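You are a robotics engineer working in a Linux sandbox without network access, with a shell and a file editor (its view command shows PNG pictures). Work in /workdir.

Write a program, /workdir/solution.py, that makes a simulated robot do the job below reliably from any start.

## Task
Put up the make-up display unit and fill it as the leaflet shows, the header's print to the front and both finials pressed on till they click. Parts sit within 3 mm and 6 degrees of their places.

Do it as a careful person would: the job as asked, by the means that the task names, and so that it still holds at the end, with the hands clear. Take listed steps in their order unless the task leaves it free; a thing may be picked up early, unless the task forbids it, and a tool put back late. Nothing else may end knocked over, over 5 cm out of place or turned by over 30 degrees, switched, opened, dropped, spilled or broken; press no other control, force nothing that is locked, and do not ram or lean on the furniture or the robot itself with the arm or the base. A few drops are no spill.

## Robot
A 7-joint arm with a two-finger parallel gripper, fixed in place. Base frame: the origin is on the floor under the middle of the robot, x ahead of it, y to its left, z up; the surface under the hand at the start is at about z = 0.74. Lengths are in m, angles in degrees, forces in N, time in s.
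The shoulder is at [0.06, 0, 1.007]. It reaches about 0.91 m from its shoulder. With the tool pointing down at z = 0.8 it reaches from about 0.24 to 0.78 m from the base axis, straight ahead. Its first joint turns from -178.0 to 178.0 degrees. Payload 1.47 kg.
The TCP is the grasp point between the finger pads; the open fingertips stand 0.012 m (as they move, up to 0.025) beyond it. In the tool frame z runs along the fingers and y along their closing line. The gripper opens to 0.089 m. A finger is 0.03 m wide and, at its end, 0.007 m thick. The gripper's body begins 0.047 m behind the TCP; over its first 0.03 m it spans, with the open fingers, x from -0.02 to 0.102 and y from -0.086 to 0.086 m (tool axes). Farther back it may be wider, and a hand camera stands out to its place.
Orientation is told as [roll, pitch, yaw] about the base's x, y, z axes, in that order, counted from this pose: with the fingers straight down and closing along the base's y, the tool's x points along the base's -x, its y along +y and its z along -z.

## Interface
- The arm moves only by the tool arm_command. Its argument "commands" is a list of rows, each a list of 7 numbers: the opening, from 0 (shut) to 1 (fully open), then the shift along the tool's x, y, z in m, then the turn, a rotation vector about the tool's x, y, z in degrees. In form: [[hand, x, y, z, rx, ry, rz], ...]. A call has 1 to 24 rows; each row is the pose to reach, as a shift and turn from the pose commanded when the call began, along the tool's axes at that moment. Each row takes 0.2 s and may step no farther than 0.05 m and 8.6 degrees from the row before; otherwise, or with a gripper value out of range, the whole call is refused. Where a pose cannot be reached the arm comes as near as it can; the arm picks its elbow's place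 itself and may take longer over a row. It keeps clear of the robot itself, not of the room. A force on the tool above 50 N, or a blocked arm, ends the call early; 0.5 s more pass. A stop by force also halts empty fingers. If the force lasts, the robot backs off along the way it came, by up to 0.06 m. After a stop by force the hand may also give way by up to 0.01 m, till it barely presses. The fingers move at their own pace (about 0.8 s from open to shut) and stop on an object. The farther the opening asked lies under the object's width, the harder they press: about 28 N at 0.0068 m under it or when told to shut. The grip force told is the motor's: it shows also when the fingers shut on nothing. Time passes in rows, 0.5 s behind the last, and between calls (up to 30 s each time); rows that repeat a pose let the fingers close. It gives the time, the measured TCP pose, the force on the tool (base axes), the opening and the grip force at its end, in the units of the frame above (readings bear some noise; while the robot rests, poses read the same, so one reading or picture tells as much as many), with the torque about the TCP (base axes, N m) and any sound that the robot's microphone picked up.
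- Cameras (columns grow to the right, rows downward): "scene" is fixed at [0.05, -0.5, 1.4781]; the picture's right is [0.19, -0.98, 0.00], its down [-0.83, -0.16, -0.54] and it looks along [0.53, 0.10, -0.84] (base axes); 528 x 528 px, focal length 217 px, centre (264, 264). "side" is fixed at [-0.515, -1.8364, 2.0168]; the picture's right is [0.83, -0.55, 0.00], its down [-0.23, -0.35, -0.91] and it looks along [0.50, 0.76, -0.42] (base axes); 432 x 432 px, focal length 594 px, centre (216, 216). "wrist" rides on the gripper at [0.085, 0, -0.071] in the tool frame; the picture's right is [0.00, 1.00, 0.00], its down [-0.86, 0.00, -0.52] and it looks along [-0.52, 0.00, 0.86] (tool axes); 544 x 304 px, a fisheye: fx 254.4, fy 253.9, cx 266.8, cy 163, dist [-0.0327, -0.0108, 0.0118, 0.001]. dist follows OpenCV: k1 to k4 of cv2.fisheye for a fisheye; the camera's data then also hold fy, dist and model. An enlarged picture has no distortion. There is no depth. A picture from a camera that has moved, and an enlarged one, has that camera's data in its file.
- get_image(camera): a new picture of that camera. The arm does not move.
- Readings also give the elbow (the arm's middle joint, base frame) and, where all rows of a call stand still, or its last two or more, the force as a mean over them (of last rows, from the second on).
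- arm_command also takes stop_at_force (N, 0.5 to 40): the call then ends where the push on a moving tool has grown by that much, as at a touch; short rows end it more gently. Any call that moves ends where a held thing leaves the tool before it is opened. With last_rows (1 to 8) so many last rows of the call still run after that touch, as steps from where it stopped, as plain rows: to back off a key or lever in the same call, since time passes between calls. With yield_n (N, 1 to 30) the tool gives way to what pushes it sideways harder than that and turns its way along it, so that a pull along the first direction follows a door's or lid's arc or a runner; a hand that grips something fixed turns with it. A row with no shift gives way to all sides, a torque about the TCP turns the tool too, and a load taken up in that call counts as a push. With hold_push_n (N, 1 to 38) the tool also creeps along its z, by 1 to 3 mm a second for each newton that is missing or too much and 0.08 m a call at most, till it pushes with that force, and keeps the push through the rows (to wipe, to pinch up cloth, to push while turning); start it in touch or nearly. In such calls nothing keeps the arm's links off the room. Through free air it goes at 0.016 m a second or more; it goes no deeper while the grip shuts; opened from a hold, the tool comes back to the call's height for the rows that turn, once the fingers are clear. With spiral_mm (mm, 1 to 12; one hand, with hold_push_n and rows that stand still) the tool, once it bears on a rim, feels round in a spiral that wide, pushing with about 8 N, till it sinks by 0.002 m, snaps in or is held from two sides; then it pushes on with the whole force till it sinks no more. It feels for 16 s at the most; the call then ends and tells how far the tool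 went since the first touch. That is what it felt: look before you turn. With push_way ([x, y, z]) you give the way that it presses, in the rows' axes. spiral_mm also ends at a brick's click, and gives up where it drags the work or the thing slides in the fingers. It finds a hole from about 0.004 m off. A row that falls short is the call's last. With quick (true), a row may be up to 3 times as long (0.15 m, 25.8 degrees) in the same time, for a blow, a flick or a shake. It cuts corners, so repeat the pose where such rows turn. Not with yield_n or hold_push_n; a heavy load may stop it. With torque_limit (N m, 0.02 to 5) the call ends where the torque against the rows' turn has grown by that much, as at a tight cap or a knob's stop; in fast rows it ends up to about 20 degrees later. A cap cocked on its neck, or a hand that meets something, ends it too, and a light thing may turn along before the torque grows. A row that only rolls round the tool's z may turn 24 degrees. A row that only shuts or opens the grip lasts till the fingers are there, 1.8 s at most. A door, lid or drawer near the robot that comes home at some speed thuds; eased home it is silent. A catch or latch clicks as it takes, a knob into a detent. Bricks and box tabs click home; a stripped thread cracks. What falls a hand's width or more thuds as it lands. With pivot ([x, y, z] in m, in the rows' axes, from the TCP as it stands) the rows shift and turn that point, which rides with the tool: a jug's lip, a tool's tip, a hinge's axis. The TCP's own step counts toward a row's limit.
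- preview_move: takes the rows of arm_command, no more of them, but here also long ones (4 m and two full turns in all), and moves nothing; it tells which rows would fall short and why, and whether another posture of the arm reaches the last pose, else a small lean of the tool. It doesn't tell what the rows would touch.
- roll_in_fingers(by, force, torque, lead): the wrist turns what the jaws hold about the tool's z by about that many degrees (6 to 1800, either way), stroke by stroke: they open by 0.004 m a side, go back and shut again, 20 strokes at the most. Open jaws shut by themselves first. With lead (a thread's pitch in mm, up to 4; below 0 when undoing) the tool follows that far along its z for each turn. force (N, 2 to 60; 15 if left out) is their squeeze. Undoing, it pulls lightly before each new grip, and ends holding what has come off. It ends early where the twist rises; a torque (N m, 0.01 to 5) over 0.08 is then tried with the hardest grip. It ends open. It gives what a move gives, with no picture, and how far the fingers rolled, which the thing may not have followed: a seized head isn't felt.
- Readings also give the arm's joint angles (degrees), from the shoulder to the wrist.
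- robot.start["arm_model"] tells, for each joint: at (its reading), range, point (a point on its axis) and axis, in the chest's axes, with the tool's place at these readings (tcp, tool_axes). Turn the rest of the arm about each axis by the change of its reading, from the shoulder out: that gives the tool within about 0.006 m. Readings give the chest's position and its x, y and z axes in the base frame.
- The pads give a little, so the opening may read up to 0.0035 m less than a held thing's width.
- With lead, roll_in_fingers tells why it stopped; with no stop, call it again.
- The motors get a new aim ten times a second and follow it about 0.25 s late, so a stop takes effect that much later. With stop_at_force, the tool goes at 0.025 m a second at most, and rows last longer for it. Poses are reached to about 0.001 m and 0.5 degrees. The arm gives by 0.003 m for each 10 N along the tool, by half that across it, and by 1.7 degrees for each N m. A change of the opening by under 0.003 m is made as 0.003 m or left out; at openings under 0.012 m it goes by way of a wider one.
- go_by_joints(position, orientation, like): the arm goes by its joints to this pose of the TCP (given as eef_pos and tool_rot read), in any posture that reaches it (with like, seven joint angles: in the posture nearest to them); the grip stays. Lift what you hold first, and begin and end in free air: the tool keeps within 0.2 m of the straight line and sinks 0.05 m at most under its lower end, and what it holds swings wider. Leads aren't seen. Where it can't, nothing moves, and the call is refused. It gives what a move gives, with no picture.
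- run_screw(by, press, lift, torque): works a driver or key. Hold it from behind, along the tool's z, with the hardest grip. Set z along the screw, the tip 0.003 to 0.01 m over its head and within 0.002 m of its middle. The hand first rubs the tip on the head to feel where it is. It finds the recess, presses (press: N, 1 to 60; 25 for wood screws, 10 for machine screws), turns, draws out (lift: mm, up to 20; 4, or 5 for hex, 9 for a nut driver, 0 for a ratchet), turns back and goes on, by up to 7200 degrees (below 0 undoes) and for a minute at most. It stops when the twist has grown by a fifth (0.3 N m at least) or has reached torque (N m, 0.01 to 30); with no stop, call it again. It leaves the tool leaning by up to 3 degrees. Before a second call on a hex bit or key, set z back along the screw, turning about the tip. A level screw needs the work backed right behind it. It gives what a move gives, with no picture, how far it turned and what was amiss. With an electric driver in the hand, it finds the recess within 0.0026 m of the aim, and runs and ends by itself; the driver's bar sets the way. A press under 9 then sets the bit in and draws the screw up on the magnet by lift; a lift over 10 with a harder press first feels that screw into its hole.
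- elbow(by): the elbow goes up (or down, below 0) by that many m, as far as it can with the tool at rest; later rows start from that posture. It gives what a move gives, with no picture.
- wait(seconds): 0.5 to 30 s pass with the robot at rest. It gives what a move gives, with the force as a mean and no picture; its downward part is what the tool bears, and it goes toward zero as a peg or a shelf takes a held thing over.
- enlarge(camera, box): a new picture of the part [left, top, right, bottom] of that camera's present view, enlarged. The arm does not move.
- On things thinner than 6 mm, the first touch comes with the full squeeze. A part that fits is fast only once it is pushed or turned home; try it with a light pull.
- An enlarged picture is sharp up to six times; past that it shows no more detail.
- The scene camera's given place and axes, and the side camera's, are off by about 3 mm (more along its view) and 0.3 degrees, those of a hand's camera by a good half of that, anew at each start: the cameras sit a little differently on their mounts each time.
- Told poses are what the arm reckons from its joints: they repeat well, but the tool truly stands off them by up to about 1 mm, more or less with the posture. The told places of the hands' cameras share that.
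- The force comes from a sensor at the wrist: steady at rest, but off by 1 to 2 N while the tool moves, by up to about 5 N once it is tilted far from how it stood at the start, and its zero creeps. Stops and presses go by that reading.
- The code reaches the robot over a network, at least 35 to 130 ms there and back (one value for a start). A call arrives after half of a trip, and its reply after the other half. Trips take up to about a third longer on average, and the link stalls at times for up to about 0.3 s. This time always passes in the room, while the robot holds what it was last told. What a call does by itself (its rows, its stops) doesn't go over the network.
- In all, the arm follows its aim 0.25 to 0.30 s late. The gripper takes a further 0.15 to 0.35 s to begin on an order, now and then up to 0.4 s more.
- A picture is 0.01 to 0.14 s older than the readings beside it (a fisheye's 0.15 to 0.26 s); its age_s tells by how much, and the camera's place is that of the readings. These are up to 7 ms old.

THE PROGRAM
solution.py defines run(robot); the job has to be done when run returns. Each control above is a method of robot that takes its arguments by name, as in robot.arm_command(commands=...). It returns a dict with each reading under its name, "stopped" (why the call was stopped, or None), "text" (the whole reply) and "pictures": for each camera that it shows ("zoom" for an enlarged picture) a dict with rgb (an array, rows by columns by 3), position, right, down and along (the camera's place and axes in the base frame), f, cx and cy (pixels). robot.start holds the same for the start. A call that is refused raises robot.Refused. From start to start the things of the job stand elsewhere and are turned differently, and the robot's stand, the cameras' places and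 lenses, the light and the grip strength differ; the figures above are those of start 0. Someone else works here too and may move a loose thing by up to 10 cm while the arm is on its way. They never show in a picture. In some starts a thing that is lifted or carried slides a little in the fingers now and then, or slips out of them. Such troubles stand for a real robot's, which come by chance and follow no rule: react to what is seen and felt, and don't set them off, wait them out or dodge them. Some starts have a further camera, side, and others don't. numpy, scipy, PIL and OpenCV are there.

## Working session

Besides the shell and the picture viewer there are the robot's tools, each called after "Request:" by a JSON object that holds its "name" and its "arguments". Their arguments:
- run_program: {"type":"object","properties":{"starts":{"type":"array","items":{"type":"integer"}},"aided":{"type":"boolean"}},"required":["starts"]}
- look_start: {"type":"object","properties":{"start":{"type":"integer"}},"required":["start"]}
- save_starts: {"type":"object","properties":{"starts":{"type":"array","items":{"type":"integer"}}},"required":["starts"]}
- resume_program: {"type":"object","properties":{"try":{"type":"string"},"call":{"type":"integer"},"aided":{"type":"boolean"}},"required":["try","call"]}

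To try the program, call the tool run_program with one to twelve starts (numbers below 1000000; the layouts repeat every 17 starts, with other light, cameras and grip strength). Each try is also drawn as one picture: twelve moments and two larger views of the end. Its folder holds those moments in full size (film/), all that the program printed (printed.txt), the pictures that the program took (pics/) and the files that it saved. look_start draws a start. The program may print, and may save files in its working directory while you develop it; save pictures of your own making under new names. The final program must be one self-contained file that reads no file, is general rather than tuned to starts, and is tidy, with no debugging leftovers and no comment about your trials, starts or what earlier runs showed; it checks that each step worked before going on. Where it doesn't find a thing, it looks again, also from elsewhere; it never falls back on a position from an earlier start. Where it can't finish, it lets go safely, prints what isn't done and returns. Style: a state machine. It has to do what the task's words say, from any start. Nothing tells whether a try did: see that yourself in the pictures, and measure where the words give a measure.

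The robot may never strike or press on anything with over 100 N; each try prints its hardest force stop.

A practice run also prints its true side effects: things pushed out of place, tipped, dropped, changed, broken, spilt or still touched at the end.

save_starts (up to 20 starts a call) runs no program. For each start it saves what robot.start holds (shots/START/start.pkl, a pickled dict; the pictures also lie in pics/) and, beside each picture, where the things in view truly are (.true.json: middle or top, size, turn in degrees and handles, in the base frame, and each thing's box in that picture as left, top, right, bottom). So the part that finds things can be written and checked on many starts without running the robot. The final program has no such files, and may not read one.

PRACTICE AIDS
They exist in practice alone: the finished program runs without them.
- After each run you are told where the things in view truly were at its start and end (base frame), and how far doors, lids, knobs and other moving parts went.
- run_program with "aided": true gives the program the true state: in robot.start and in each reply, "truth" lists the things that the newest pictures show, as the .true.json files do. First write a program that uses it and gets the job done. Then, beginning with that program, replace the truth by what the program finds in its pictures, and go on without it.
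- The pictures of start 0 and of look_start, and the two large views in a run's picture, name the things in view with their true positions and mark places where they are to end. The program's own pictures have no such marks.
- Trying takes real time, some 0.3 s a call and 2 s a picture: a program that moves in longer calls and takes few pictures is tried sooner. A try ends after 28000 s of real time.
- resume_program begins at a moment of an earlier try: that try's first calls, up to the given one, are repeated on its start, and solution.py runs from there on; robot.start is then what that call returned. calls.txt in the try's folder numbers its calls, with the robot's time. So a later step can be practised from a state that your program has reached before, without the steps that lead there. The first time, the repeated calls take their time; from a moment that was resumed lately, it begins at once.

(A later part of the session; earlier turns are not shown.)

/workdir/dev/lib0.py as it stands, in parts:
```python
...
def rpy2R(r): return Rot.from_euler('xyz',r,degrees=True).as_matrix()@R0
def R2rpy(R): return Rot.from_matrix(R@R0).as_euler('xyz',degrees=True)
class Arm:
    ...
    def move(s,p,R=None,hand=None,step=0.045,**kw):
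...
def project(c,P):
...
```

View /workdir/v/b.png

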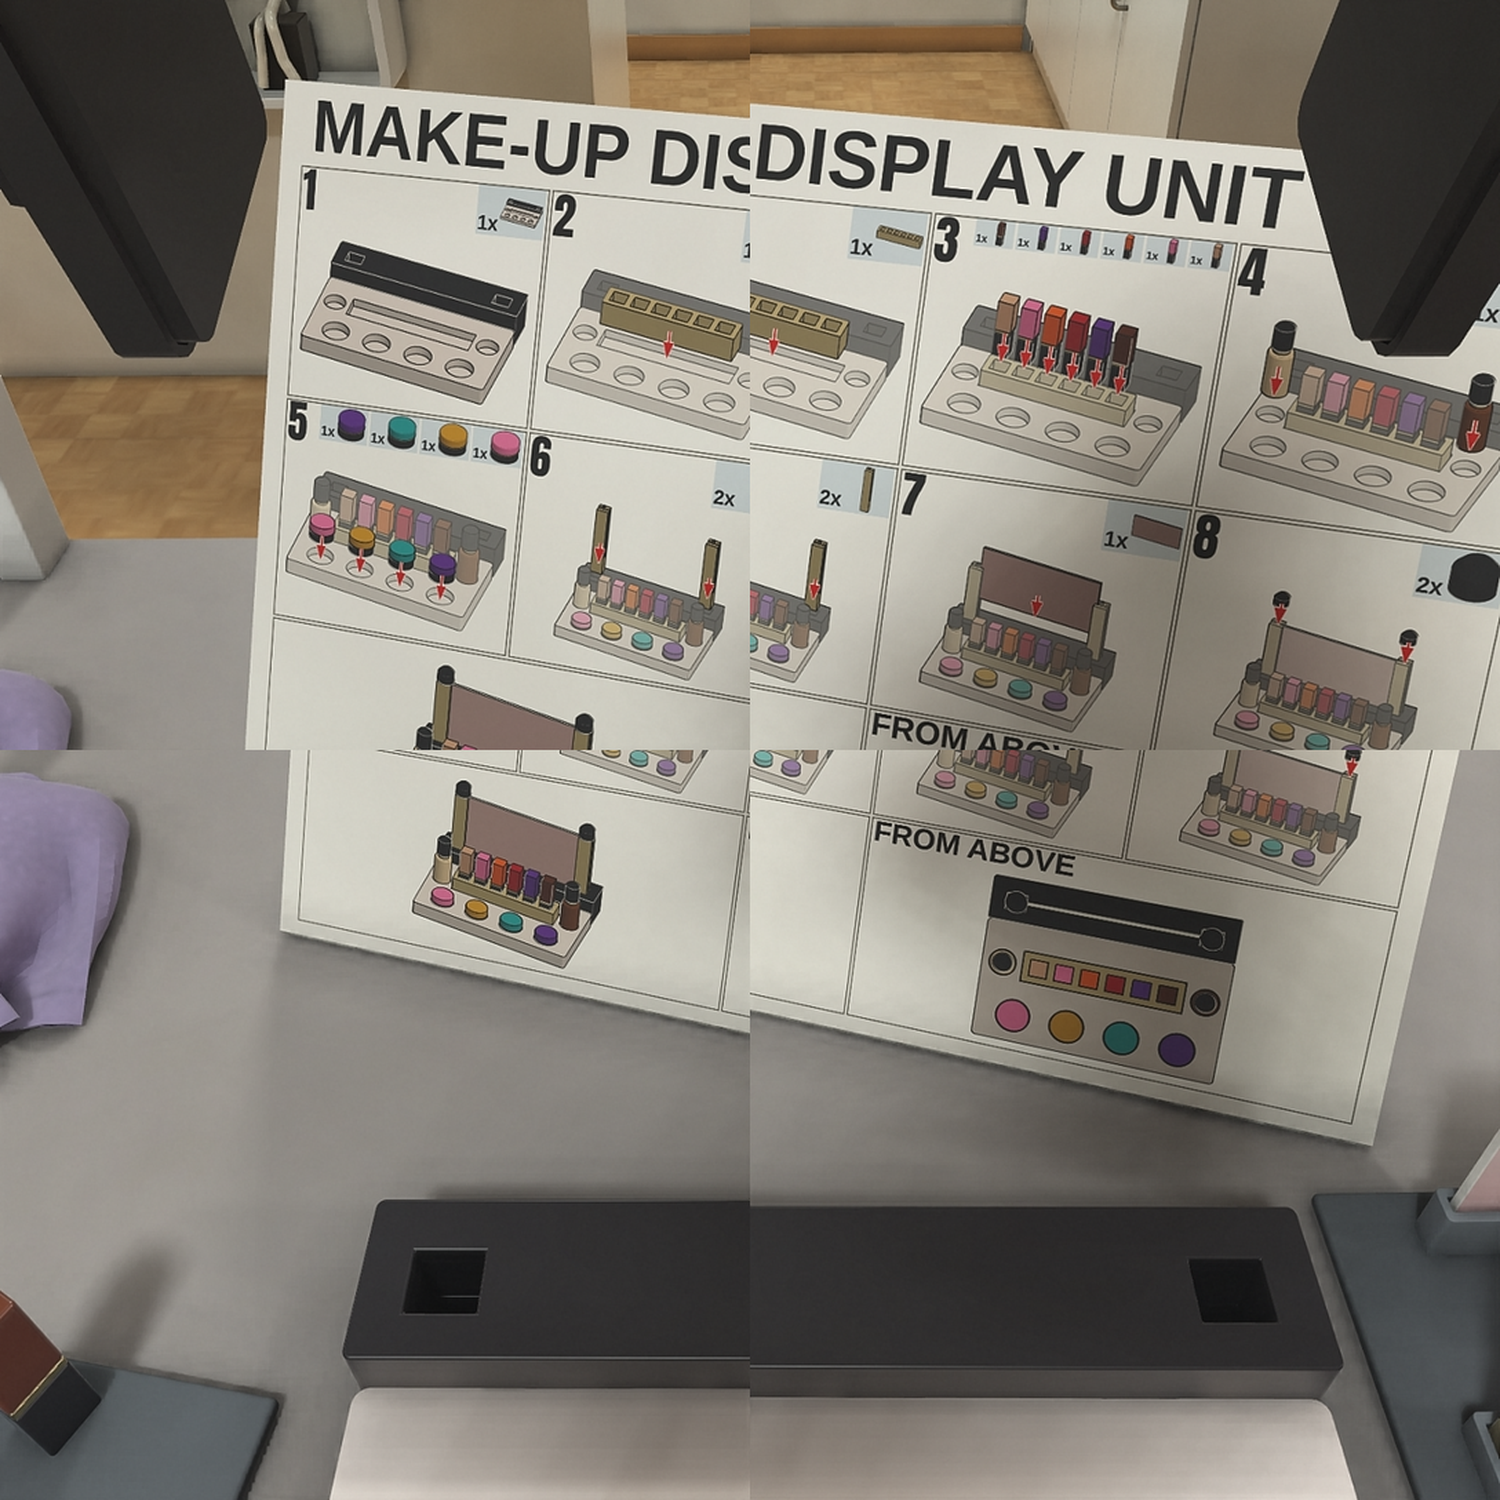

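```bash
cd /workdir; cat >> dev/lib0.py <<'E'
CAMP=np.array([0.085,0,-0.071])
def boxat(a,P,half):
    R=a.R; c=dict(a.r.start['pictures']['wrist'])
    c['position']=a.p+R@CAMP; c['right']=R@[0,1.,0]; c['down']=R@[-.8555,0,-.5178]; c['along']=R@[-.5178,0,.8555]
    u,v=project(c,P); u=int(np.clip(u,half,544-half)); v=int(np.clip(v,half,304-half))
    return [u-half,v-half,u+half,v+half]
E
cat dev/lib0.py > solution.py; cat >> solution.py <<'E'
def run(robot):
    a=Arm(robot)
    out={}
    def z(name,P,half):
        r=robot.enlarge(camera='wrist',box=boxat(a,P,half)); out[name]=r['pictures']['zoom']
    def look(P,d,rpy,up=1.05):
        R=rpy2R(rpy); p=np.array(P)-d*(R@[-.5178,0,.8555])-R@CAMP
        a.move([a.p[0],a.p[1],max(a.p[2],up)]); a.move([p[0],p[1],max(p[2],up)],R); r=a.move(p,R); robot.wait(seconds=0.5)
        print(p,r['text'])
    B=[0.548,-0.119,0.765]
    look(B,0.36,[0,31,0]); z('base',B,110)
    z('b1',[0.50,-0.05,0.765],55);z('b2',[0.50,-0.19,0.765],55);z('b3',[0.59,-0.05,0.765],55);z('b4',[0.59,-0.19,0.765],55)
    look(B,0.33,[0,0,0]); z('base2',B,120)
    P=[0.576,-0.313,0.84]
    look(P,0.26,[0,0,0]); z('post1',P,70); z('post1t',[0.576,-0.313,0.889],45); z('head',[0.64,-0.413,0.8],110)
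    look([0.576,-0.313,0.889],0.2,[0,25,0]); z('post1top',[0.576,-0.313,0.889],45)
    P=[0.579,-0.513,0.84]
    look(P,0.26,[0,0,-50]); z('post2',P,70); z('post2t',[0.579,-0.513,0.889],45); z('head2',[0.64,-0.45,0.8],110)
    P=[0.576,-0.313,0.84]
    look(P,0.26,[0,0,-90]); z('post1b',P,70)
    P=[0.42,0.08,0.76]
    look(P,0.2,[0,0,0]); z('fin',P,100); z('fin2',[0.40,0.105,0.76],45)
    P=[0.617,0.318,0.764]
    look(P,0.27,[0,0,0]); z('rail',P,90)
    pickle.dump(out,open('out.pkl','wb'))
E
cat > dev/mos.py <<'E'
import pickle,sys,numpy as np
from PIL import Image,ImageDraw
o=pickle.load(open(sys.argv[1],'rb')); names=sys.argv[3:] or list(o)
n=len(names); c=min(n,3) if n!=4 else 2; r=(n+c-1)//c
M=Image.new('RGB',(544*c,544*r))
for j,k in enumerate(names):
    im=Image.fromarray(o[k]['rgb']); ImageDraw.Draw(im).text((5,5),k,fill=(255,255,0)); M.paste(im,(544*(j%c),544*(j//c)))
M.save(sys.argv[2])
E
```

```text
(no output)
```

Request:
{"name": "run_program", "arguments": {"starts": [0]}}

```text
start 0: the program ran to its end; ended at 44 s after 49 calls; force stops 0; side effects: none; picture: runs/003_start0/film.png
truly, at the start (base frame, m): tester unit base middle [0.548, -0.119, 0.763], turned -90.0 degrees; lipstick rail middle [0.617, 0.318, 0.764], turned 66.0 degrees; beige tester lipstick middle [0.444, 0.26, 0.785], turned 124.0 degrees; pink tester lipstick middle [0.585, 0.185, 0.785], turned 177.0 degrees; orange tester lipstick middle [0.518, 0.307, 0.785], turned -139.0 degrees; red tester lipstick middle [0.539, 0.21, 0.785], turned -128.0 degrees; purple tester lipstick middle [0.462, 0.144, 0.785], turned 50.0 degrees; brown tester lipstick middle [0.592, 0.112, 0.785], turned 152.0 degrees; pink shadow pot middle [0.425, -0.375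, 0.757], turned 96.0 degrees; gold shadow pot middle [0.483, -0.292, 0.76], turned 172.0 degrees; teal shadow pot middle [0.396, -0.493, 0.752], turned -161.0 degrees; purple shadow pot middle [0.487, -0.38, 0.76], turned -89.0 degrees; light foundation bottle middle [0.613, -0.452, 0.792], turned 150.0 degrees; dark foundation bottle middle [0.54, -0.398, 0.792], turned 50.0 degrees; grooved post middle [0.576, -0.313, 0.818], turned -89.0 degrees; grooved post middle [0.579, -0.513, 0.818], turned -89.0 degrees
truly, at the end (base frame, m): tester unit base middle [0.548, -0.119, 0.763], turned -90.0 degrees; lipstick rail middle [0.617, 0.318, 0.764], turned 66.0 degrees; beige tester lipstick middle [0.444, 0.26, 0.785], turned 124.0 degrees; pink tester lipstick middle [0.585, 0.185, 0.785], turned 177.0 degrees; orange tester lipstick middle [0.518, 0.307, 0.785], turned -139.0 degrees; red tester lipstick middle [0.539, 0.21, 0.785], turned -128.0 degrees; purple tester lipstick middle [0.462, 0.144, 0.785], turned 50.0 degrees; brown tester lipstick middle [0.592, 0.112, 0.785], turned 152.0 degrees; pink shadow pot middle [0.425, -0.375, 0.757], turned 96.0 degrees; gold shadow pot middle [0.483, -0.292, 0.76], turned 172.0 degrees; teal shadow pot middle [0.396, -0.493, 0.752], turned -161.0 degrees; purple shadow pot middle [0.487, -0.38, 0.76], turned -89.0 degrees; light foundation bottle middle [0.613, -0.452, 0.792], turned 150.0 degrees; dark foundation bottle middle [0.54, -0.398, 0.792], turned 50.0 degrees; grooved post middle [0.576, -0.313, 0.818], turned -89.0 degrees; grooved post middle [0.579, -0.513, 0.818], turned -89.0 degrees
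, 68.6, 145.3]
elbow: [0.161, -0.0741, 1.277]
joints allow a turn about the tool's z of: [30.0, -330.0]
chest position: [-0.0001, -0.0001, 1.007]
chest axes: [[1.0, 0.0, 0.0], [0.0, 1.0, 0.0], [0.0, 0.0, 1.0]]
[ 0.60148302 -0.313       0.9875652 ] t: 18.7
eef_pos: [0.5777, -0.314, 0.9883]
tool_rot: [-0.1, 14.8, -0.1]
wrist_force: [0.0, -0.1, 0.3]
moment: [-0.01, -0.02, 0.01]
gripper_width: 0.0888
gripper_force: 0.1
joint angles: [-29.5, 43.6, 2.6, 49.1, -8.8, 100.3, 152.1]
elbow: [0.2699, -0.1159, 1.1829]
joints allow a turn about the tool's z of: [30.0, -340.0]
chest position: [-0.0002, -0.0001, 1.007]
chest axes: [[1.0, 0.0, 0.0], [0.0, 1.0, 0.0], [0.0, 0.0, 1.0]]
[ 0.54709974 -0.47498275  0.99143   ] t: 24.2
eef_pos: [0.5239, -0.4759, 0.9815]
tool_rot: [7.7, -6.5, -50.2]
wrist_force: [0.0, 0.0, 0.0]
moment: [0.0, 0.02, 0.02]
gripper_width: 0.0888
gripper_force: 0.0
joint angles: [-37.5, 35.3, -16.6, 68.5, 18.2, 71.6, 174.3]
elbow: [0.218, -0.1401, 1.217]
joints allow a turn about the tool's z of: [0.0, -360.0]
chest position: [-0.0001, -0.0001, 1.007]
chest axes: [[1.0, 0.0, 0.0], [0.0, 1.0, 0.0], [0.0, 0.0, 1.0]]
[ 0.576    -0.263372  0.99143 ] t: 29.3
eef_pos: [0.538, -0.3671, 0.9843]
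tool_rot: [9.7, -3.3, -70.7]
wrist_force: [-0.3, -0.1, -0.1]
moment: [0.01, -0.02, 0.01]
gripper_width: 0.0888
gripper_force: 0.0
joint angles: [9.8, 79.0, -111.8, 85.9, 90.5, 110.2, 174.2]
elbow: [0.348, -0.0001, 1.0821]
joints allow a turn about the tool's z of: [0.0, -350.0]
chest position: [-0.0001, -0.0001, 1.007]
chest axes: [[1.0, 0.0, 0.0], [0.0, 1.0, 0.0], [0.0, 0.0, 1.0]]
[0.40144 0.08    0.8601 ] t: 36.1
eef_pos: [0.286, -0.1025, 0.8056]
tool_rot: [-3.2, -9.5, 20.0]
wrist_force: [0.0, 0.0, 0.2]
moment: [0.01, 0.01, 0.01]
gripper_width: 0.0888
gripper_force: 0.0
joint angles: [91.4, 96.5, -101.9, 172.6, 89.0, 96.5, 80.2]
elbow: [0.1038, 0.2939, 0.985]
joints allow a turn about the tool's z of: [90.0, -250.0]
chest position: [-0.0001, -0.0001, 1.007]
chest axes: [[1.0, 0.0, 0.0], [0.0, 1.0, 0.0], [0.0, 0.0, 1.0]]
[0.562194 0.318    0.923985] t: 42.5
eef_pos: [0.3453, 0.1751, 0.8813]
tool_rot: [-3.4, -9.5, 20.0]
wrist_force: [-0.1, 0.1, 0.2]
moment: [-0.01, 0.0, 0.0]
gripper_width: 0.0888
gripper_force: 0.1
joint angles: [121.7, 114.8, -117.0, 150.7, 84.1, 115.5, 136.4]
elbow: [-0.0449, 0.2591, 0.9061]
joints allow a turn about the tool's z of: [30.0, -10.0]
chest position: [-0.0001, -0.0001, 1.007]
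chest axes: [[1.0, 0.0, 0.0], [0.0, 1.0, 0.0], [0.0, 0.0, 1.0]]
```

```bash
cd /workdir; grep -v "^chest\|^moment\|^gripper\|^wrist_f" runs/003_start0/printed.txt | head -30; python3 dev/mos.py runs/003_start0/out.pkl v/a.png base b1 b2 b3 b4 base2; python3 dev/mos.py runs/003_start0/out.pkl v/b.png post1 post1t head post1top post2 post2t head2 post1b; python3 - <<'E'
import pickle
for i in range(17):
    s=pickle.load(open(f'shots/{i}/start.pkl','rb')); print(i,s['eef_pos'],s['joint angles'],s['elbow'])
E
```

```text
[ 0.5831301  -0.119       1.02036049] t: 3.3
eef_pos: [0.5745, -0.12, 1.0209]
tool_rot: [0.0, 28.9, -0.2]
joint angles: [-19.5, 44.4, 20.4, 44.6, -17.0, 121.6, 174.1]
elbow: [0.292, -0.063, 1.182]
joints allow a turn about the tool's z of: [0.0, -360.0]
[ 0.462126 -0.119     0.976315] t: 8.6
eef_pos: [0.4552, -0.1204, 0.9721]
tool_rot: [0.1, -2.1, -0.1]
joint angles: [-31.2, -12.6, 13.1, 129.6, 4.1, 60.9, 159.8]
elbow: [0.0538, 0.0179, 1.3041]
joints allow a turn about the tool's z of: [20.0, -340.0]
[ 0.526372 -0.313     0.99143 ] t: 13.5
eef_pos: [0.5194, -0.3146, 0.9897]
tool_rot: [0.0, -2.0, -0.1]
joint angles: [-37.3, 14.7, 2.8, 95.0, 0.5, 68.6, 145.3]
elbow: [0.161, -0.0741, 1.277]
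joints allow a turn about the tool's z of: [30.0, -330.0]
[ 0.60148302 -0.313       0.9875652 ] t: 18.7
eef_pos: [0.5777, -0.314, 0.9883]
tool_rot: [-0.1, 14.8, -0.1]
joint angles: [-29.5, 43.6, 2.6, 49.1, -8.8, 100.3, 152.1]
elbow: [0.2699, -0.1159, 1.1829]
joints allow a turn about the tool's z of: [30.0, -340.0]
[ 0.54709974 -0.47498275  0.99143   ] t: 24.2
eef_pos: [0.5239, -0.4759, 0.9815]
tool_rot: [7.7, -6.5, -50.2]
joint angles: [-37.5, 35.3, -16.6, 68.5, 18.2, 71.6, 174.3]
elbow: [0.218, -0.1401, 1.217]
joints allow a turn about the tool's z of: [0.0, -360.0]
0 [0.4392, -0.145, 1.0291] [-42.7, -15.0, 19.4, 121.4, 5.1, 72.8, 154.4] [0.0511, 0.0319, 1.303]
1 [0.3813, 0.1635, 0.99] [67.3, -27.4, -34.7, 134.4, -16.2, 69.4, -138.5] [0.05, -0.1, 1.2871]
2 [0.4122, 0.2117, 1.0746] [55.8, -14.4, -21.5, 113.2, -5.4, 80.2, -144.2] [0.061, -0.032, 1.303]
3 [0.4544, -0.0883, 1.0093] [-98.1, -47.6, 63.5, 121.4, 41.4, 86.0, 131.8] [0.1349, 0.1921, 1.222]
4 [0.5297, -0.0038, 1.0324] [96.5, -33.9, -78.0, 106.2, -33.2, 83.1, -154.6] [0.1281, -0.147, 1.2561]
5 [0.3911, 0.0178, 1.0666] [72.8, -49.3, -45.0, 125.0, -32.5, 93.7, -142.6] [0.0371, -0.2, 1.2261]
6 [0.4876, -0.0119, 0.9994] [82.3, -35.5, -68.6, 119.4, -33.6, 77.6, -153.9] [0.0881, -0.1599, 1.2569]
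7 [0.2525, -0.298, 1.019] [-56.9, -23.8, -0.1, 131.5, -0.1, 72.5, 123.0] [0.0221, 0.0588, 1.2961]
8 [0.4479, 0.1176, 1.0193] [96.5, -39.3, -61.7, 120.7, -34.4, 82.2, -133.3] [0.1249, -0.16, 1.2491]
9 [0.4277, -0.3198, 1.0283] [-37.5, 1.6, -3.6, 104.9, 0.1, 73.4, 138.9] [0.106, -0.0402, 1.298]
10 [0.3024, -0.4159, 1.0665] [-58.8, 0.4, -0.9, 100.1, 0.0, 79.5, 120.2] [0.0869, -0.0471, 1.3]
11 [0.319, -0.3734, 1.0605] [-54.4, -4.9, -0.8, 107.0, -0.1, 77.9, 124.8] [0.0749, -0.0221, 1.303]
12 [0.4504, 0.0378, 1.0076] [85.1, -44.3, -60.6, 124.3, -37.8, 83.1, -141.4] [0.09, -0.189, 1.2351]
13 [0.4426, 0.1353, 1.0053] [94.3, -34.2, -61.1, 123.1, -30.3, 77.1, -134.5] [0.1169, -0.1401, 1.264]
14 [0.2353, -0.3448, 1.0395] [-61.0, -17.9, -1.8, 123.2, -0.5, 74.7, 117.5] [0.039, 0.0341, 1.3019]
15 [0.4113, -0.017, 1.0446] [73.7, -51.3, -51.1, 125.1, -37.4, 92.4, -145.9] [0.0411, -0.2109, 1.216]
16 [0.4465, 0.1225, 0.9953] [92.7, -34.5, -62.0, 124.5, -31.2, 75.6, -136.0] [0.113, -0.1428, 1.2621]
```

View /workdir/v/a.png

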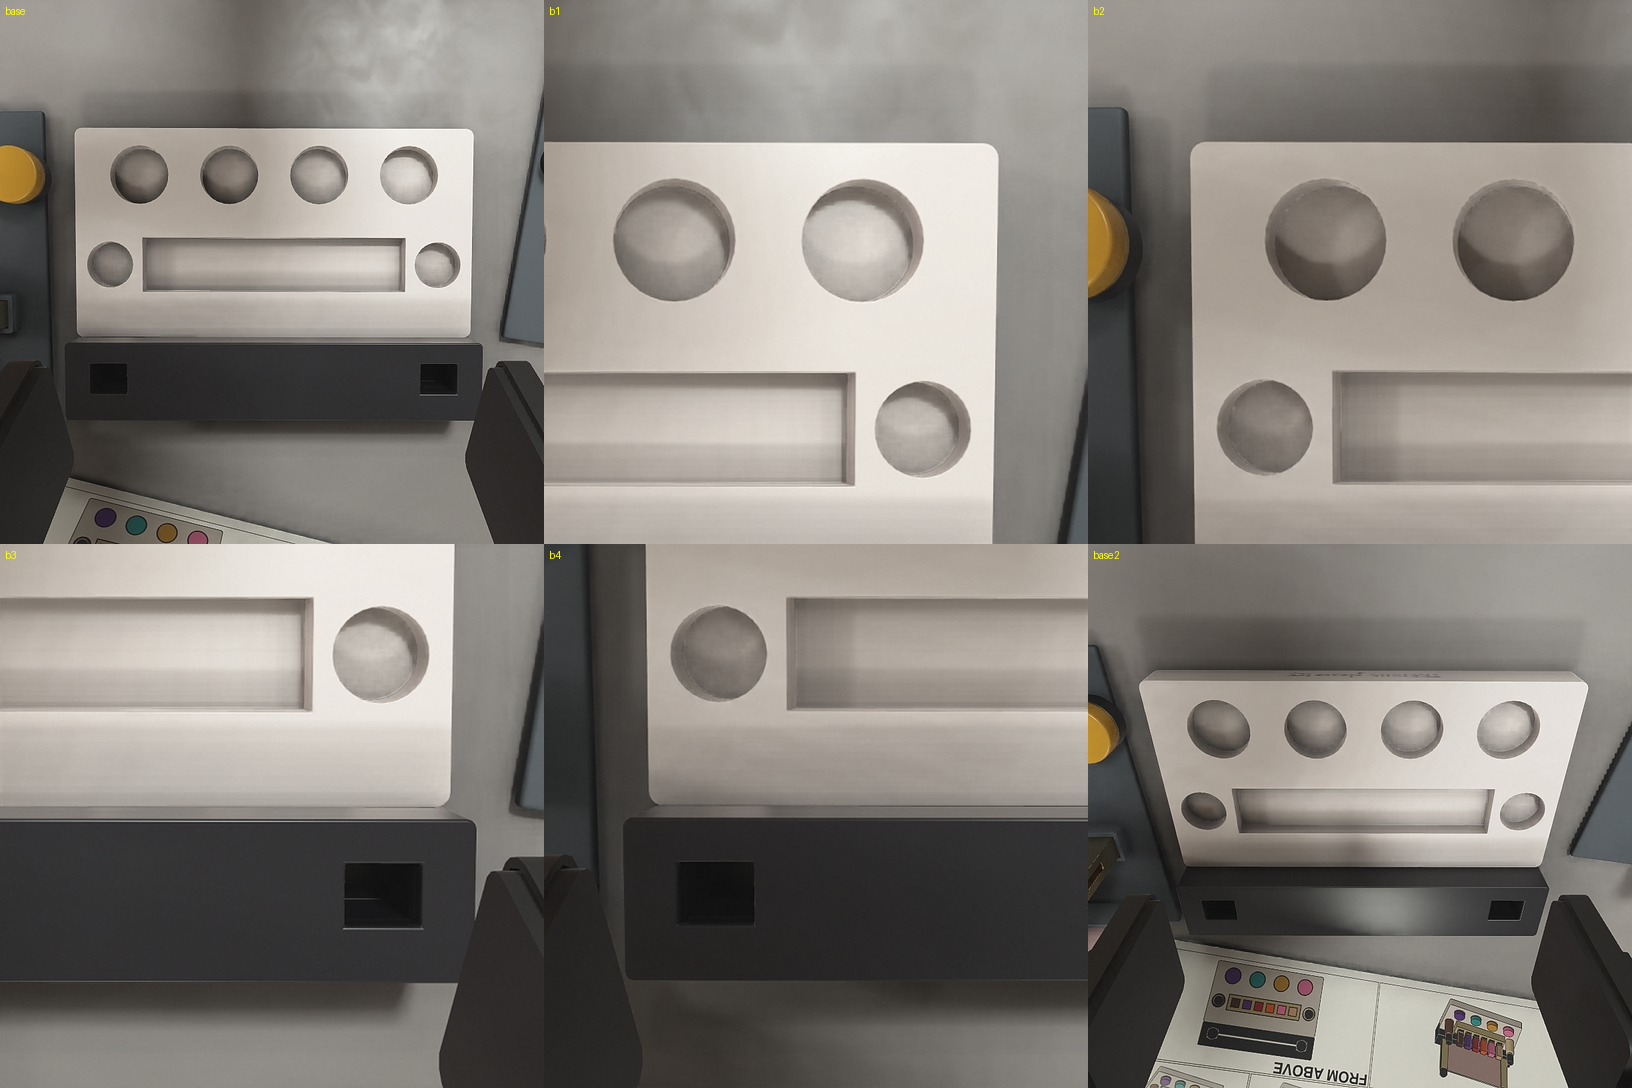

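View /workdir/v/b.png

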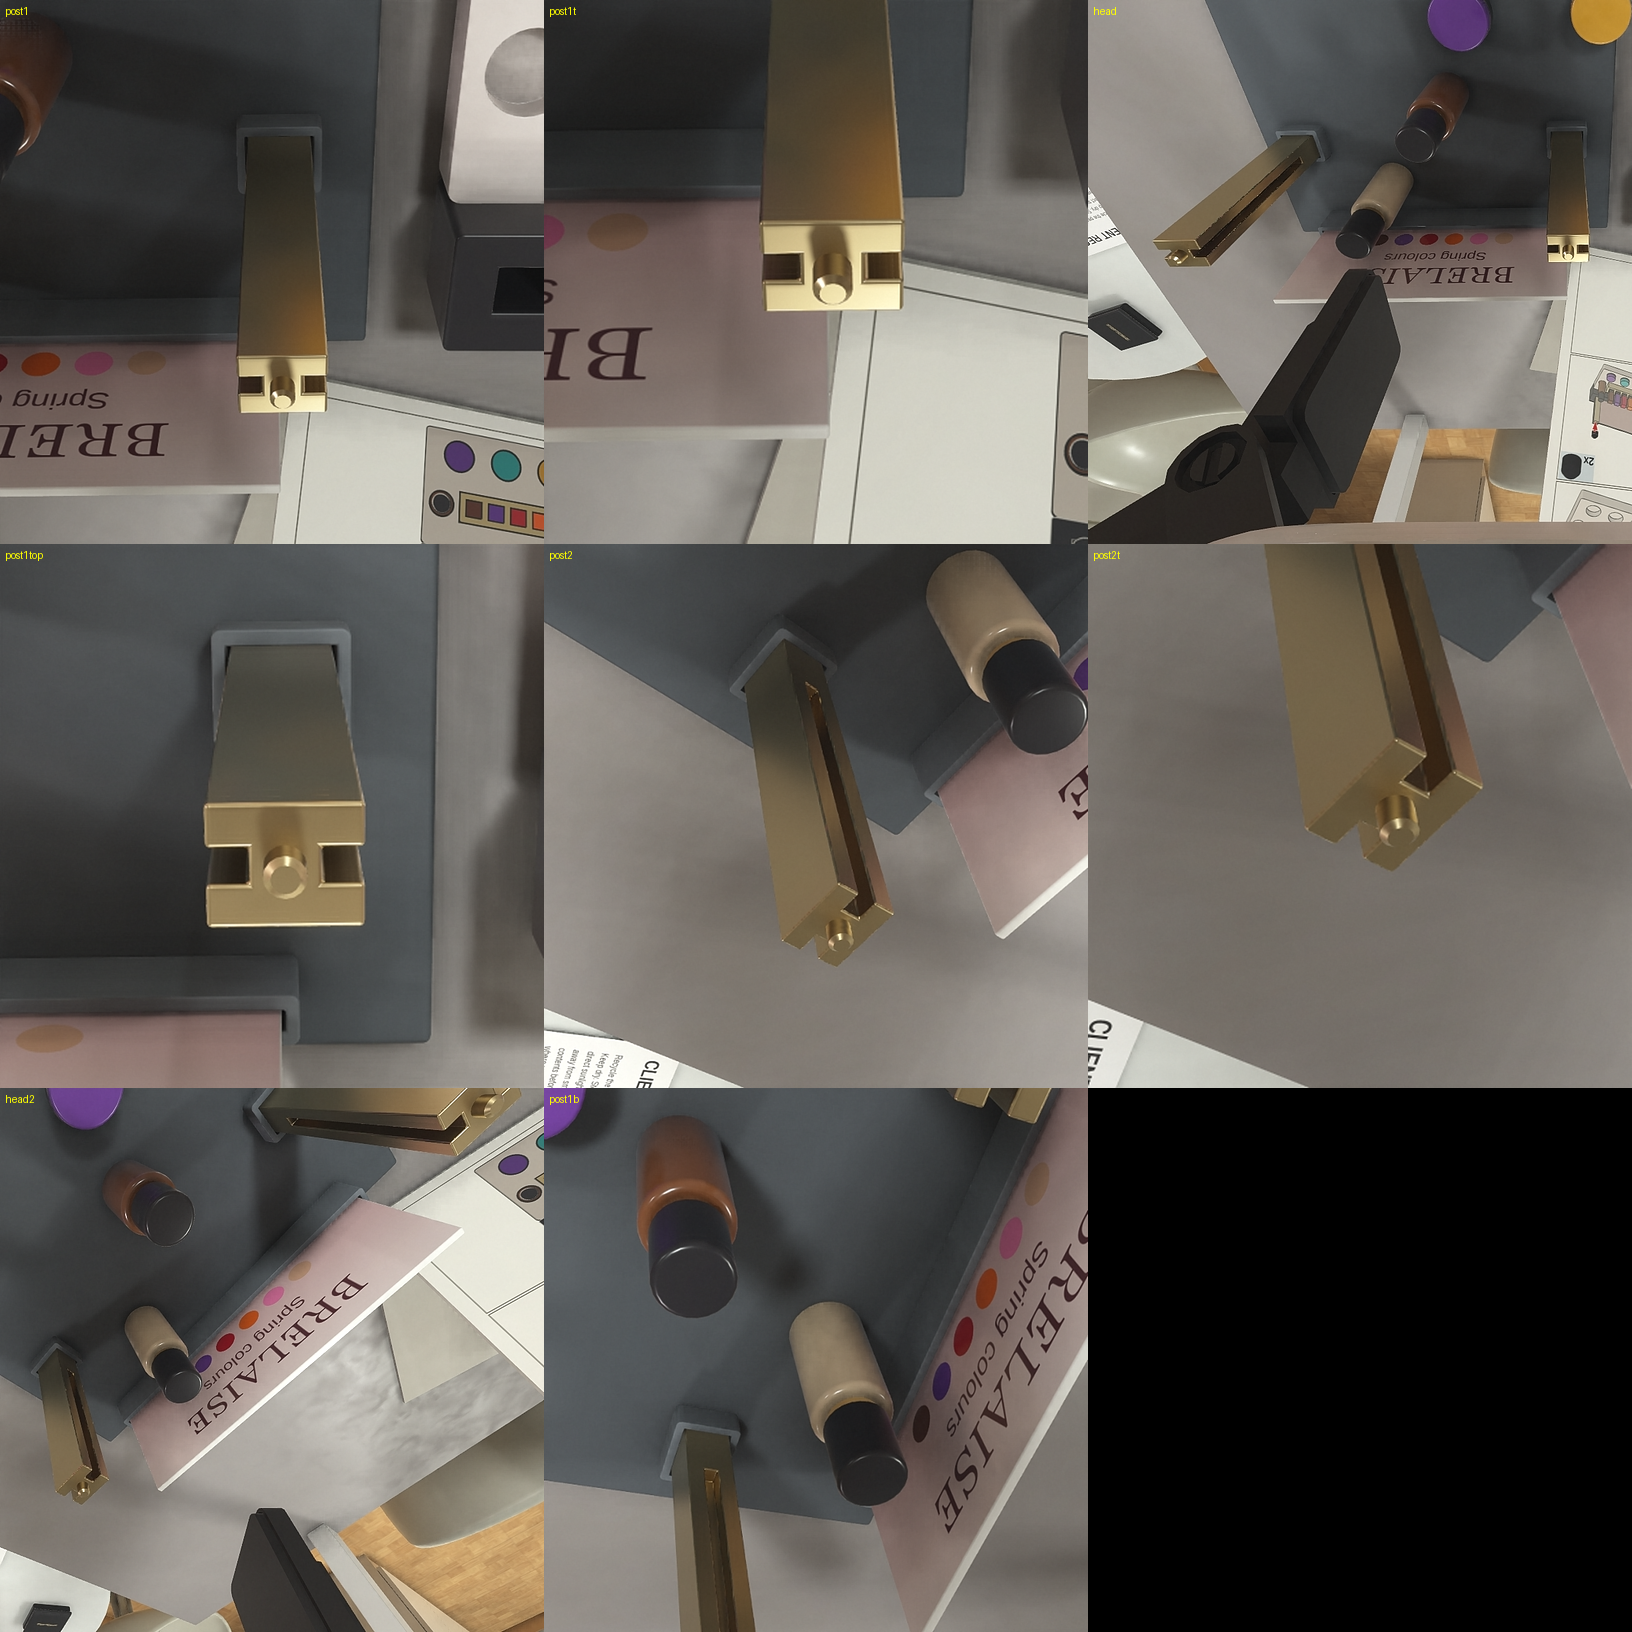

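```bash
cd /workdir; cat >> dev/lib0.py <<'E'
class Kin:
    def __init__(s,start):
        m=start['arm_model']; s.q0=np.radians(m['at']); s.lim=np.radians(m['range'])
        o=np.array(start['chest position']); 
        s.pt=np.array(m['point'])+o; s.ax=np.array(m['axis']); s.ax/=np.linalg.norm(s.ax,axis=1)[:,None]
        s.p0=np.array(m['tcp'])+o; s.Rt=rpy2R(start['tool_rot'])
    def fk(s,q):
        R=np.eye(3); t=np.zeros(3); P=[];A=[]
        for i in range(7):
            P.append(R@s.pt[i]+t); A.append(R@s.ax[i])
            Ri=Rot.from_rotvec(s.ax[i]*(q[i]-s.q0[i])).as_matrix()
            t=t+R@(s.pt[i]-Ri@s.pt[i]); R=R@Ri
        return R@s.p0+t,R@s.Rt,np.array(P),np.array(A)
    def ik(s,p,R,q=None):
        az=np.arctan2(p[1],p[0]-0.06); yaw=np.arctan2(-R[0,1],R[1,1])
        if q is None: q=np.array([az,0.2,0,1.6,0,1.3,(np.pi-(yaw-az)+np.pi)%(2*np.pi)-np.pi])
        q=q.copy()
        for _ in range(100):
            pp,RR,P,A=s.fk(q); e=np.r_[p-pp,0.3*Rot.from_matrix(R@RR.T).as_rotvec(),-0.02*q[2]]
            J=np.vstack([np.cross(A,pp-P).T,0.3*A.T,[0,0,0.02,0,0,0,0]])
            dq=np.linalg.solve(J.T@J+1e-5*np.eye(7),J.T@e); dq*=min(1,0.3/np.abs(dq).max()); q=np.clip(q+dq,s.lim[:,0],s.lim[:,1])
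            if np.abs(dq).max()<1e-4: break
        return q,np.linalg.norm(e[:6])
def brief(r): return ' '.join(f"{k}={r[k]}" for k in ('t','eef_pos','tool_rot','wrist_force','gripper_width','gripper_force','joint angles') if k in r)+(' STOP '+str(r['stopped']) if r['stopped'] else '')
def gobj(a,K,p,R):
    q,e=K.ik(np.array(p,float),R)
    a.last=a.r.go_by_joints(position=[float(x) for x in p],orientation=[float(x) for x in R2rpy(R)],like=[float(x) for x in np.degrees(q)])
    print('gobj',np.round(np.degrees(q),1),round(e,4),brief(a.last)); a.p=np.array(p,float); a.R=R; return a.last
E
cat dev/lib0.py > solution.py; cat >> solution.py <<'E'
import time
def run(robot):
    a=Arm(robot); K=Kin(robot.start); out={}
    t0=time.time()
    sc=robot.start['pictures']['scene']
    al,ri,dn=sc['along'],sc['right'],sc['down']
    def z(name,P,half,cam='scene'):
        u,v=project(sc,P).astype(int); t=time.time()
        r=robot.enlarge(camera=cam,box=[int(u-half),int(v-half),int(u+half),int(v+half)]); out[name]=r['pictures']['zoom']; out[name]['r']={k:v for k,v in r.items() if k!='pictures'}; out[name]['last']={k:v for k,v in a.last.items() if k!='pictures'}
        print(name,round(time.time()-t,2),list(r.keys()))
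    a.move([0.44,-0.145,1.12])
    R=rpy2R([0,0,180]); r=gobj(a,K,[0.40,-0.2,1.12],R); print(r['text'])
    for i in range(3): print(brief(robot.wait(seconds=0.5)))
    for d in [0.0003,0.0003,0.0003,-0.0003,-0.0003]:
        r=a.move(a.p+[d,0,0]); print('cmd',a.p,brief(r)); print(brief(robot.wait(seconds=0.5)))
    for p,y in [([0.6,-0.45,1.0],90),([0.65,0.4,1.0],270),([0.35,0.3,1.0],120),([0.7,-0.1,1.1],270),([0.35,-0.35,1.0],60),([0.55,0,1.05],180)]:
        tgt=np.array(p); y0=R2rpy(a.R)[2]%360; p0=a.p.copy(); n=2
        for i in range(1,n+1):
            r=a.move(p0+(tgt-p0)*i/n,rpy2R([0,0,y0+(y-y0)*i/n]))
        print('cmd',p,y,brief(r)); print('   ',brief(robot.wait(seconds=0.5)));print('   ',brief(robot.wait(seconds=0.5)))
    C=sc['position']+0.42*al
    # gripper seen along its x and y
    for nm,R in [('x',np.stack([al,-ri,np.cross(al,-ri)],1)),('y',np.stack([ri,al,np.cross(ri,al)],1))]:
        if R[2,2]>0: R=R@np.diag([1,-1,-1])
        print(nm,R2rpy(R))
        try: gobj(a,K,C+0.06*R[:,2],R)
        except robot.Refused as e: print(e); continue
        for h in ([1,0.75,0.55,0.4,0.22,0] if nm=='x' else [1,0.22]):
            r=a.move(a.p,hand=h); a.last=robot.wait(seconds=1); print(brief(a.last)); z(f'{nm}{h}',C,60)
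        z(nm+'far',C-0.1*R[:,2],130)
    print(time.time()-t0)
    pickle.dump(out,open('out.pkl','wb'))
E
```

```text
(no output)
```

Request:
{"name": "run_program", "arguments": {"starts": [0]}}

```text
start 0: the program ran to its end; ended at 95 s after 67 calls; force stops 0; side effects: none; picture: runs/004_start0/film.png
truly, at the start (base frame, m): tester unit base middle [0.548, -0.119, 0.763], turned -90.0 degrees; lipstick rail middle [0.617, 0.318, 0.764], turned 66.0 degrees; beige tester lipstick middle [0.444, 0.26, 0.785], turned 124.0 degrees; pink tester lipstick middle [0.585, 0.185, 0.785], turned 177.0 degrees; orange tester lipstick middle [0.518, 0.307, 0.785], turned -139.0 degrees; red tester lipstick middle [0.539, 0.21, 0.785], turned -128.0 degrees; purple tester lipstick middle [0.462, 0.144, 0.785], turned 50.0 degrees; brown tester lipstick middle [0.592, 0.112, 0.785], turned 152.0 degrees; pink shadow pot middle [0.425, -0.375, 0.757], turned 96.0 degrees; gold shadow pot middle [0.483, -0.292, 0.76], turned 172.0 degrees; teal shadow pot middle [0.396, -0.493, 0.752], turned -161.0 degrees; purple shadow pot middle [0.487, -0.38, 0.76], turned -89.0 degrees; light foundation bottle middle [0.613, -0.452, 0.792], turned 150.0 degrees; dark foundation bottle middle [0.54, -0.398, 0.792], turned 50.0 degrees; grooved post middle [0.576, -0.313, 0.818], turned -89.0 degrees; grooved post middle [0.579, -0.513, 0.818], turned -89.0 degrees
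truly, at the end (base frame, m): tester unit base middle [0.548, -0.119, 0.763], turned -90.0 degrees; lipstick rail middle [0.617, 0.318, 0.764], turned 66.0 degrees; beige tester lipstick middle [0.444, 0.26, 0.785], turned 124.0 degrees; pink tester lipstick middle [0.585, 0.185, 0.785], turned 177.0 degrees; orange tester lipstick middle [0.518, 0.307, 0.785], turned -139.0 degrees; red tester lipstick middle [0.539, 0.21, 0.785], turned -128.0 degrees; purple tester lipstick middle [0.462, 0.144, 0.785], turned 50.0 degrees; brown tester lipstick middle [0.592, 0.112, 0.785], turned 152.0 degrees; pink shadow pot middle [0.425, -0.375, 0.757], turned 96.0 degrees; gold shadow pot middle [0.483, -0.292, 0.76], turned 172.0 degrees; teal shadow pot middle [0.396, -0.493, 0.752], turned -161.0 degrees; purple shadow pot middle [0.487, -0.38, 0.76], turned -89.0 degrees; light foundation bottle middle [0.613, -0.452, 0.792], turned 150.0 degrees; dark foundation bottle middle [0.54, -0.398, 0.792], turned 50.0 degrees; grooved post middle [0.576, -0.313, 0.818], turned -89.0 degrees; grooved post middle [0.579, -0.513, 0.818], turned -89.0 degrees
.4669, 1.0925] tool_rot=[-0.2, -57.2, -169.2] wrist_force=[0.0, 0.0, -0.2] gripper_width=0.0669 gripper_force=0.1 joint angles=[-46.1, 19.3, -2.1, 84.8, -48.0, 106.9, -60.3]
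x0.75 0.43 ['stopped', 'text', '4.40 times; it has an f, cx and cy of its own', 'pictures']
t=75.8 eef_pos=[0.2233, -0.4669, 1.0925] tool_rot=[-0.2, -57.2, -169.2] wrist_force=[0.0, 0.0, -0.1] gripper_width=0.0488 gripper_force=0.0 joint angles=[-46.1, 19.3, -2.1, 84.8, -48.0, 106.9, -60.3]
x0.55 0.61 ['stopped', 'text', '4.40 times; it has an f, cx and cy of its own', 'pictures']
t=79.0 eef_pos=[0.2233, -0.4669, 1.0925] tool_rot=[-0.2, -57.2, -169.2] wrist_force=[-0.1, 0.1, -0.1] gripper_width=0.036 gripper_force=0.1 joint angles=[-46.1, 19.3, -2.1, 84.8, -48.0, 106.9, -60.3]
x0.4 0.41 ['stopped', 'text', '4.40 times; it has an f, cx and cy of its own', 'pictures']
t=81.9 eef_pos=[0.2233, -0.4669, 1.0925] tool_rot=[-0.2, -57.2, -169.2] wrist_force=[0.0, 0.0, -0.1] gripper_width=0.02 gripper_force=0.2 joint angles=[-46.1, 19.3, -2.1, 84.8, -48.0, 106.9, -60.3]
x0.22 0.52 ['stopped', 'text', '4.40 times; it has an f, cx and cy of its own', 'pictures']
t=84.8 eef_pos=[0.2233, -0.4669, 1.0925] tool_rot=[-0.2, -57.2, -169.2] wrist_force=[0.0, 0.0, -0.1] gripper_width=0.0 gripper_force=22.7 joint angles=[-46.1, 19.3, -2.1, 84.8, -48.0, 106.9, -60.3]
x0 0.44 ['stopped', 'text', '4.40 times; it has an f, cx and cy of its own', 'pictures']
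xfar 0.47 ['stopped', 'text', '2.03 times; it has an f, cx and cy of its own', 'pictures']
y [5.72785823e+01 1.52054517e-03 1.00677455e+02]
gobj [-47.7  19.4  -0.   84.6 -48.6 107.4  30.1] 0.0 t=87.6 eef_pos=[0.2233, -0.4668, 1.0928] tool_rot=[57.1, 0.0, 100.5] wrist_force=[-0.2, -0.2, -0.2] gripper_width=0.0 gripper_force=22.2 joint angles=[-46.2, 19.3, -1.9, 84.7, -47.9, 107.0, 29.9]
t=91.0 eef_pos=[0.2232, -0.4668, 1.0927] tool_rot=[57.1, -0.1, 100.5] wrist_force=[-0.2, -0.1, -0.3] gripper_width=0.0888 gripper_force=0.0 joint angles=[-46.2, 19.3, -1.9, 84.7, -47.9, 107.0, 29.8]
y1 0.42 ['stopped', 'text', '4.40 times; it has an f, cx and cy of its own', 'pictures']
t=94.8 eef_pos=[0.2233, -0.4668, 1.0926] tool_rot=[57.1, -0.1, 100.6] wrist_force=[-0.2, -0.1, -0.3] gripper_width=0.02 gripper_force=0.1 joint angles=[-46.2, 19.3, -1.9, 84.7, -47.9, 107.0, 29.8]
y0.22 0.4 ['stopped', 'text', '4.40 times; it has an f, cx and cy of its own', 'pictures']
yfar 0.39 ['stopped', 'text', '2.03 times; it has an f, cx and cy of its own', 'pictures']
64.04239225387573
```

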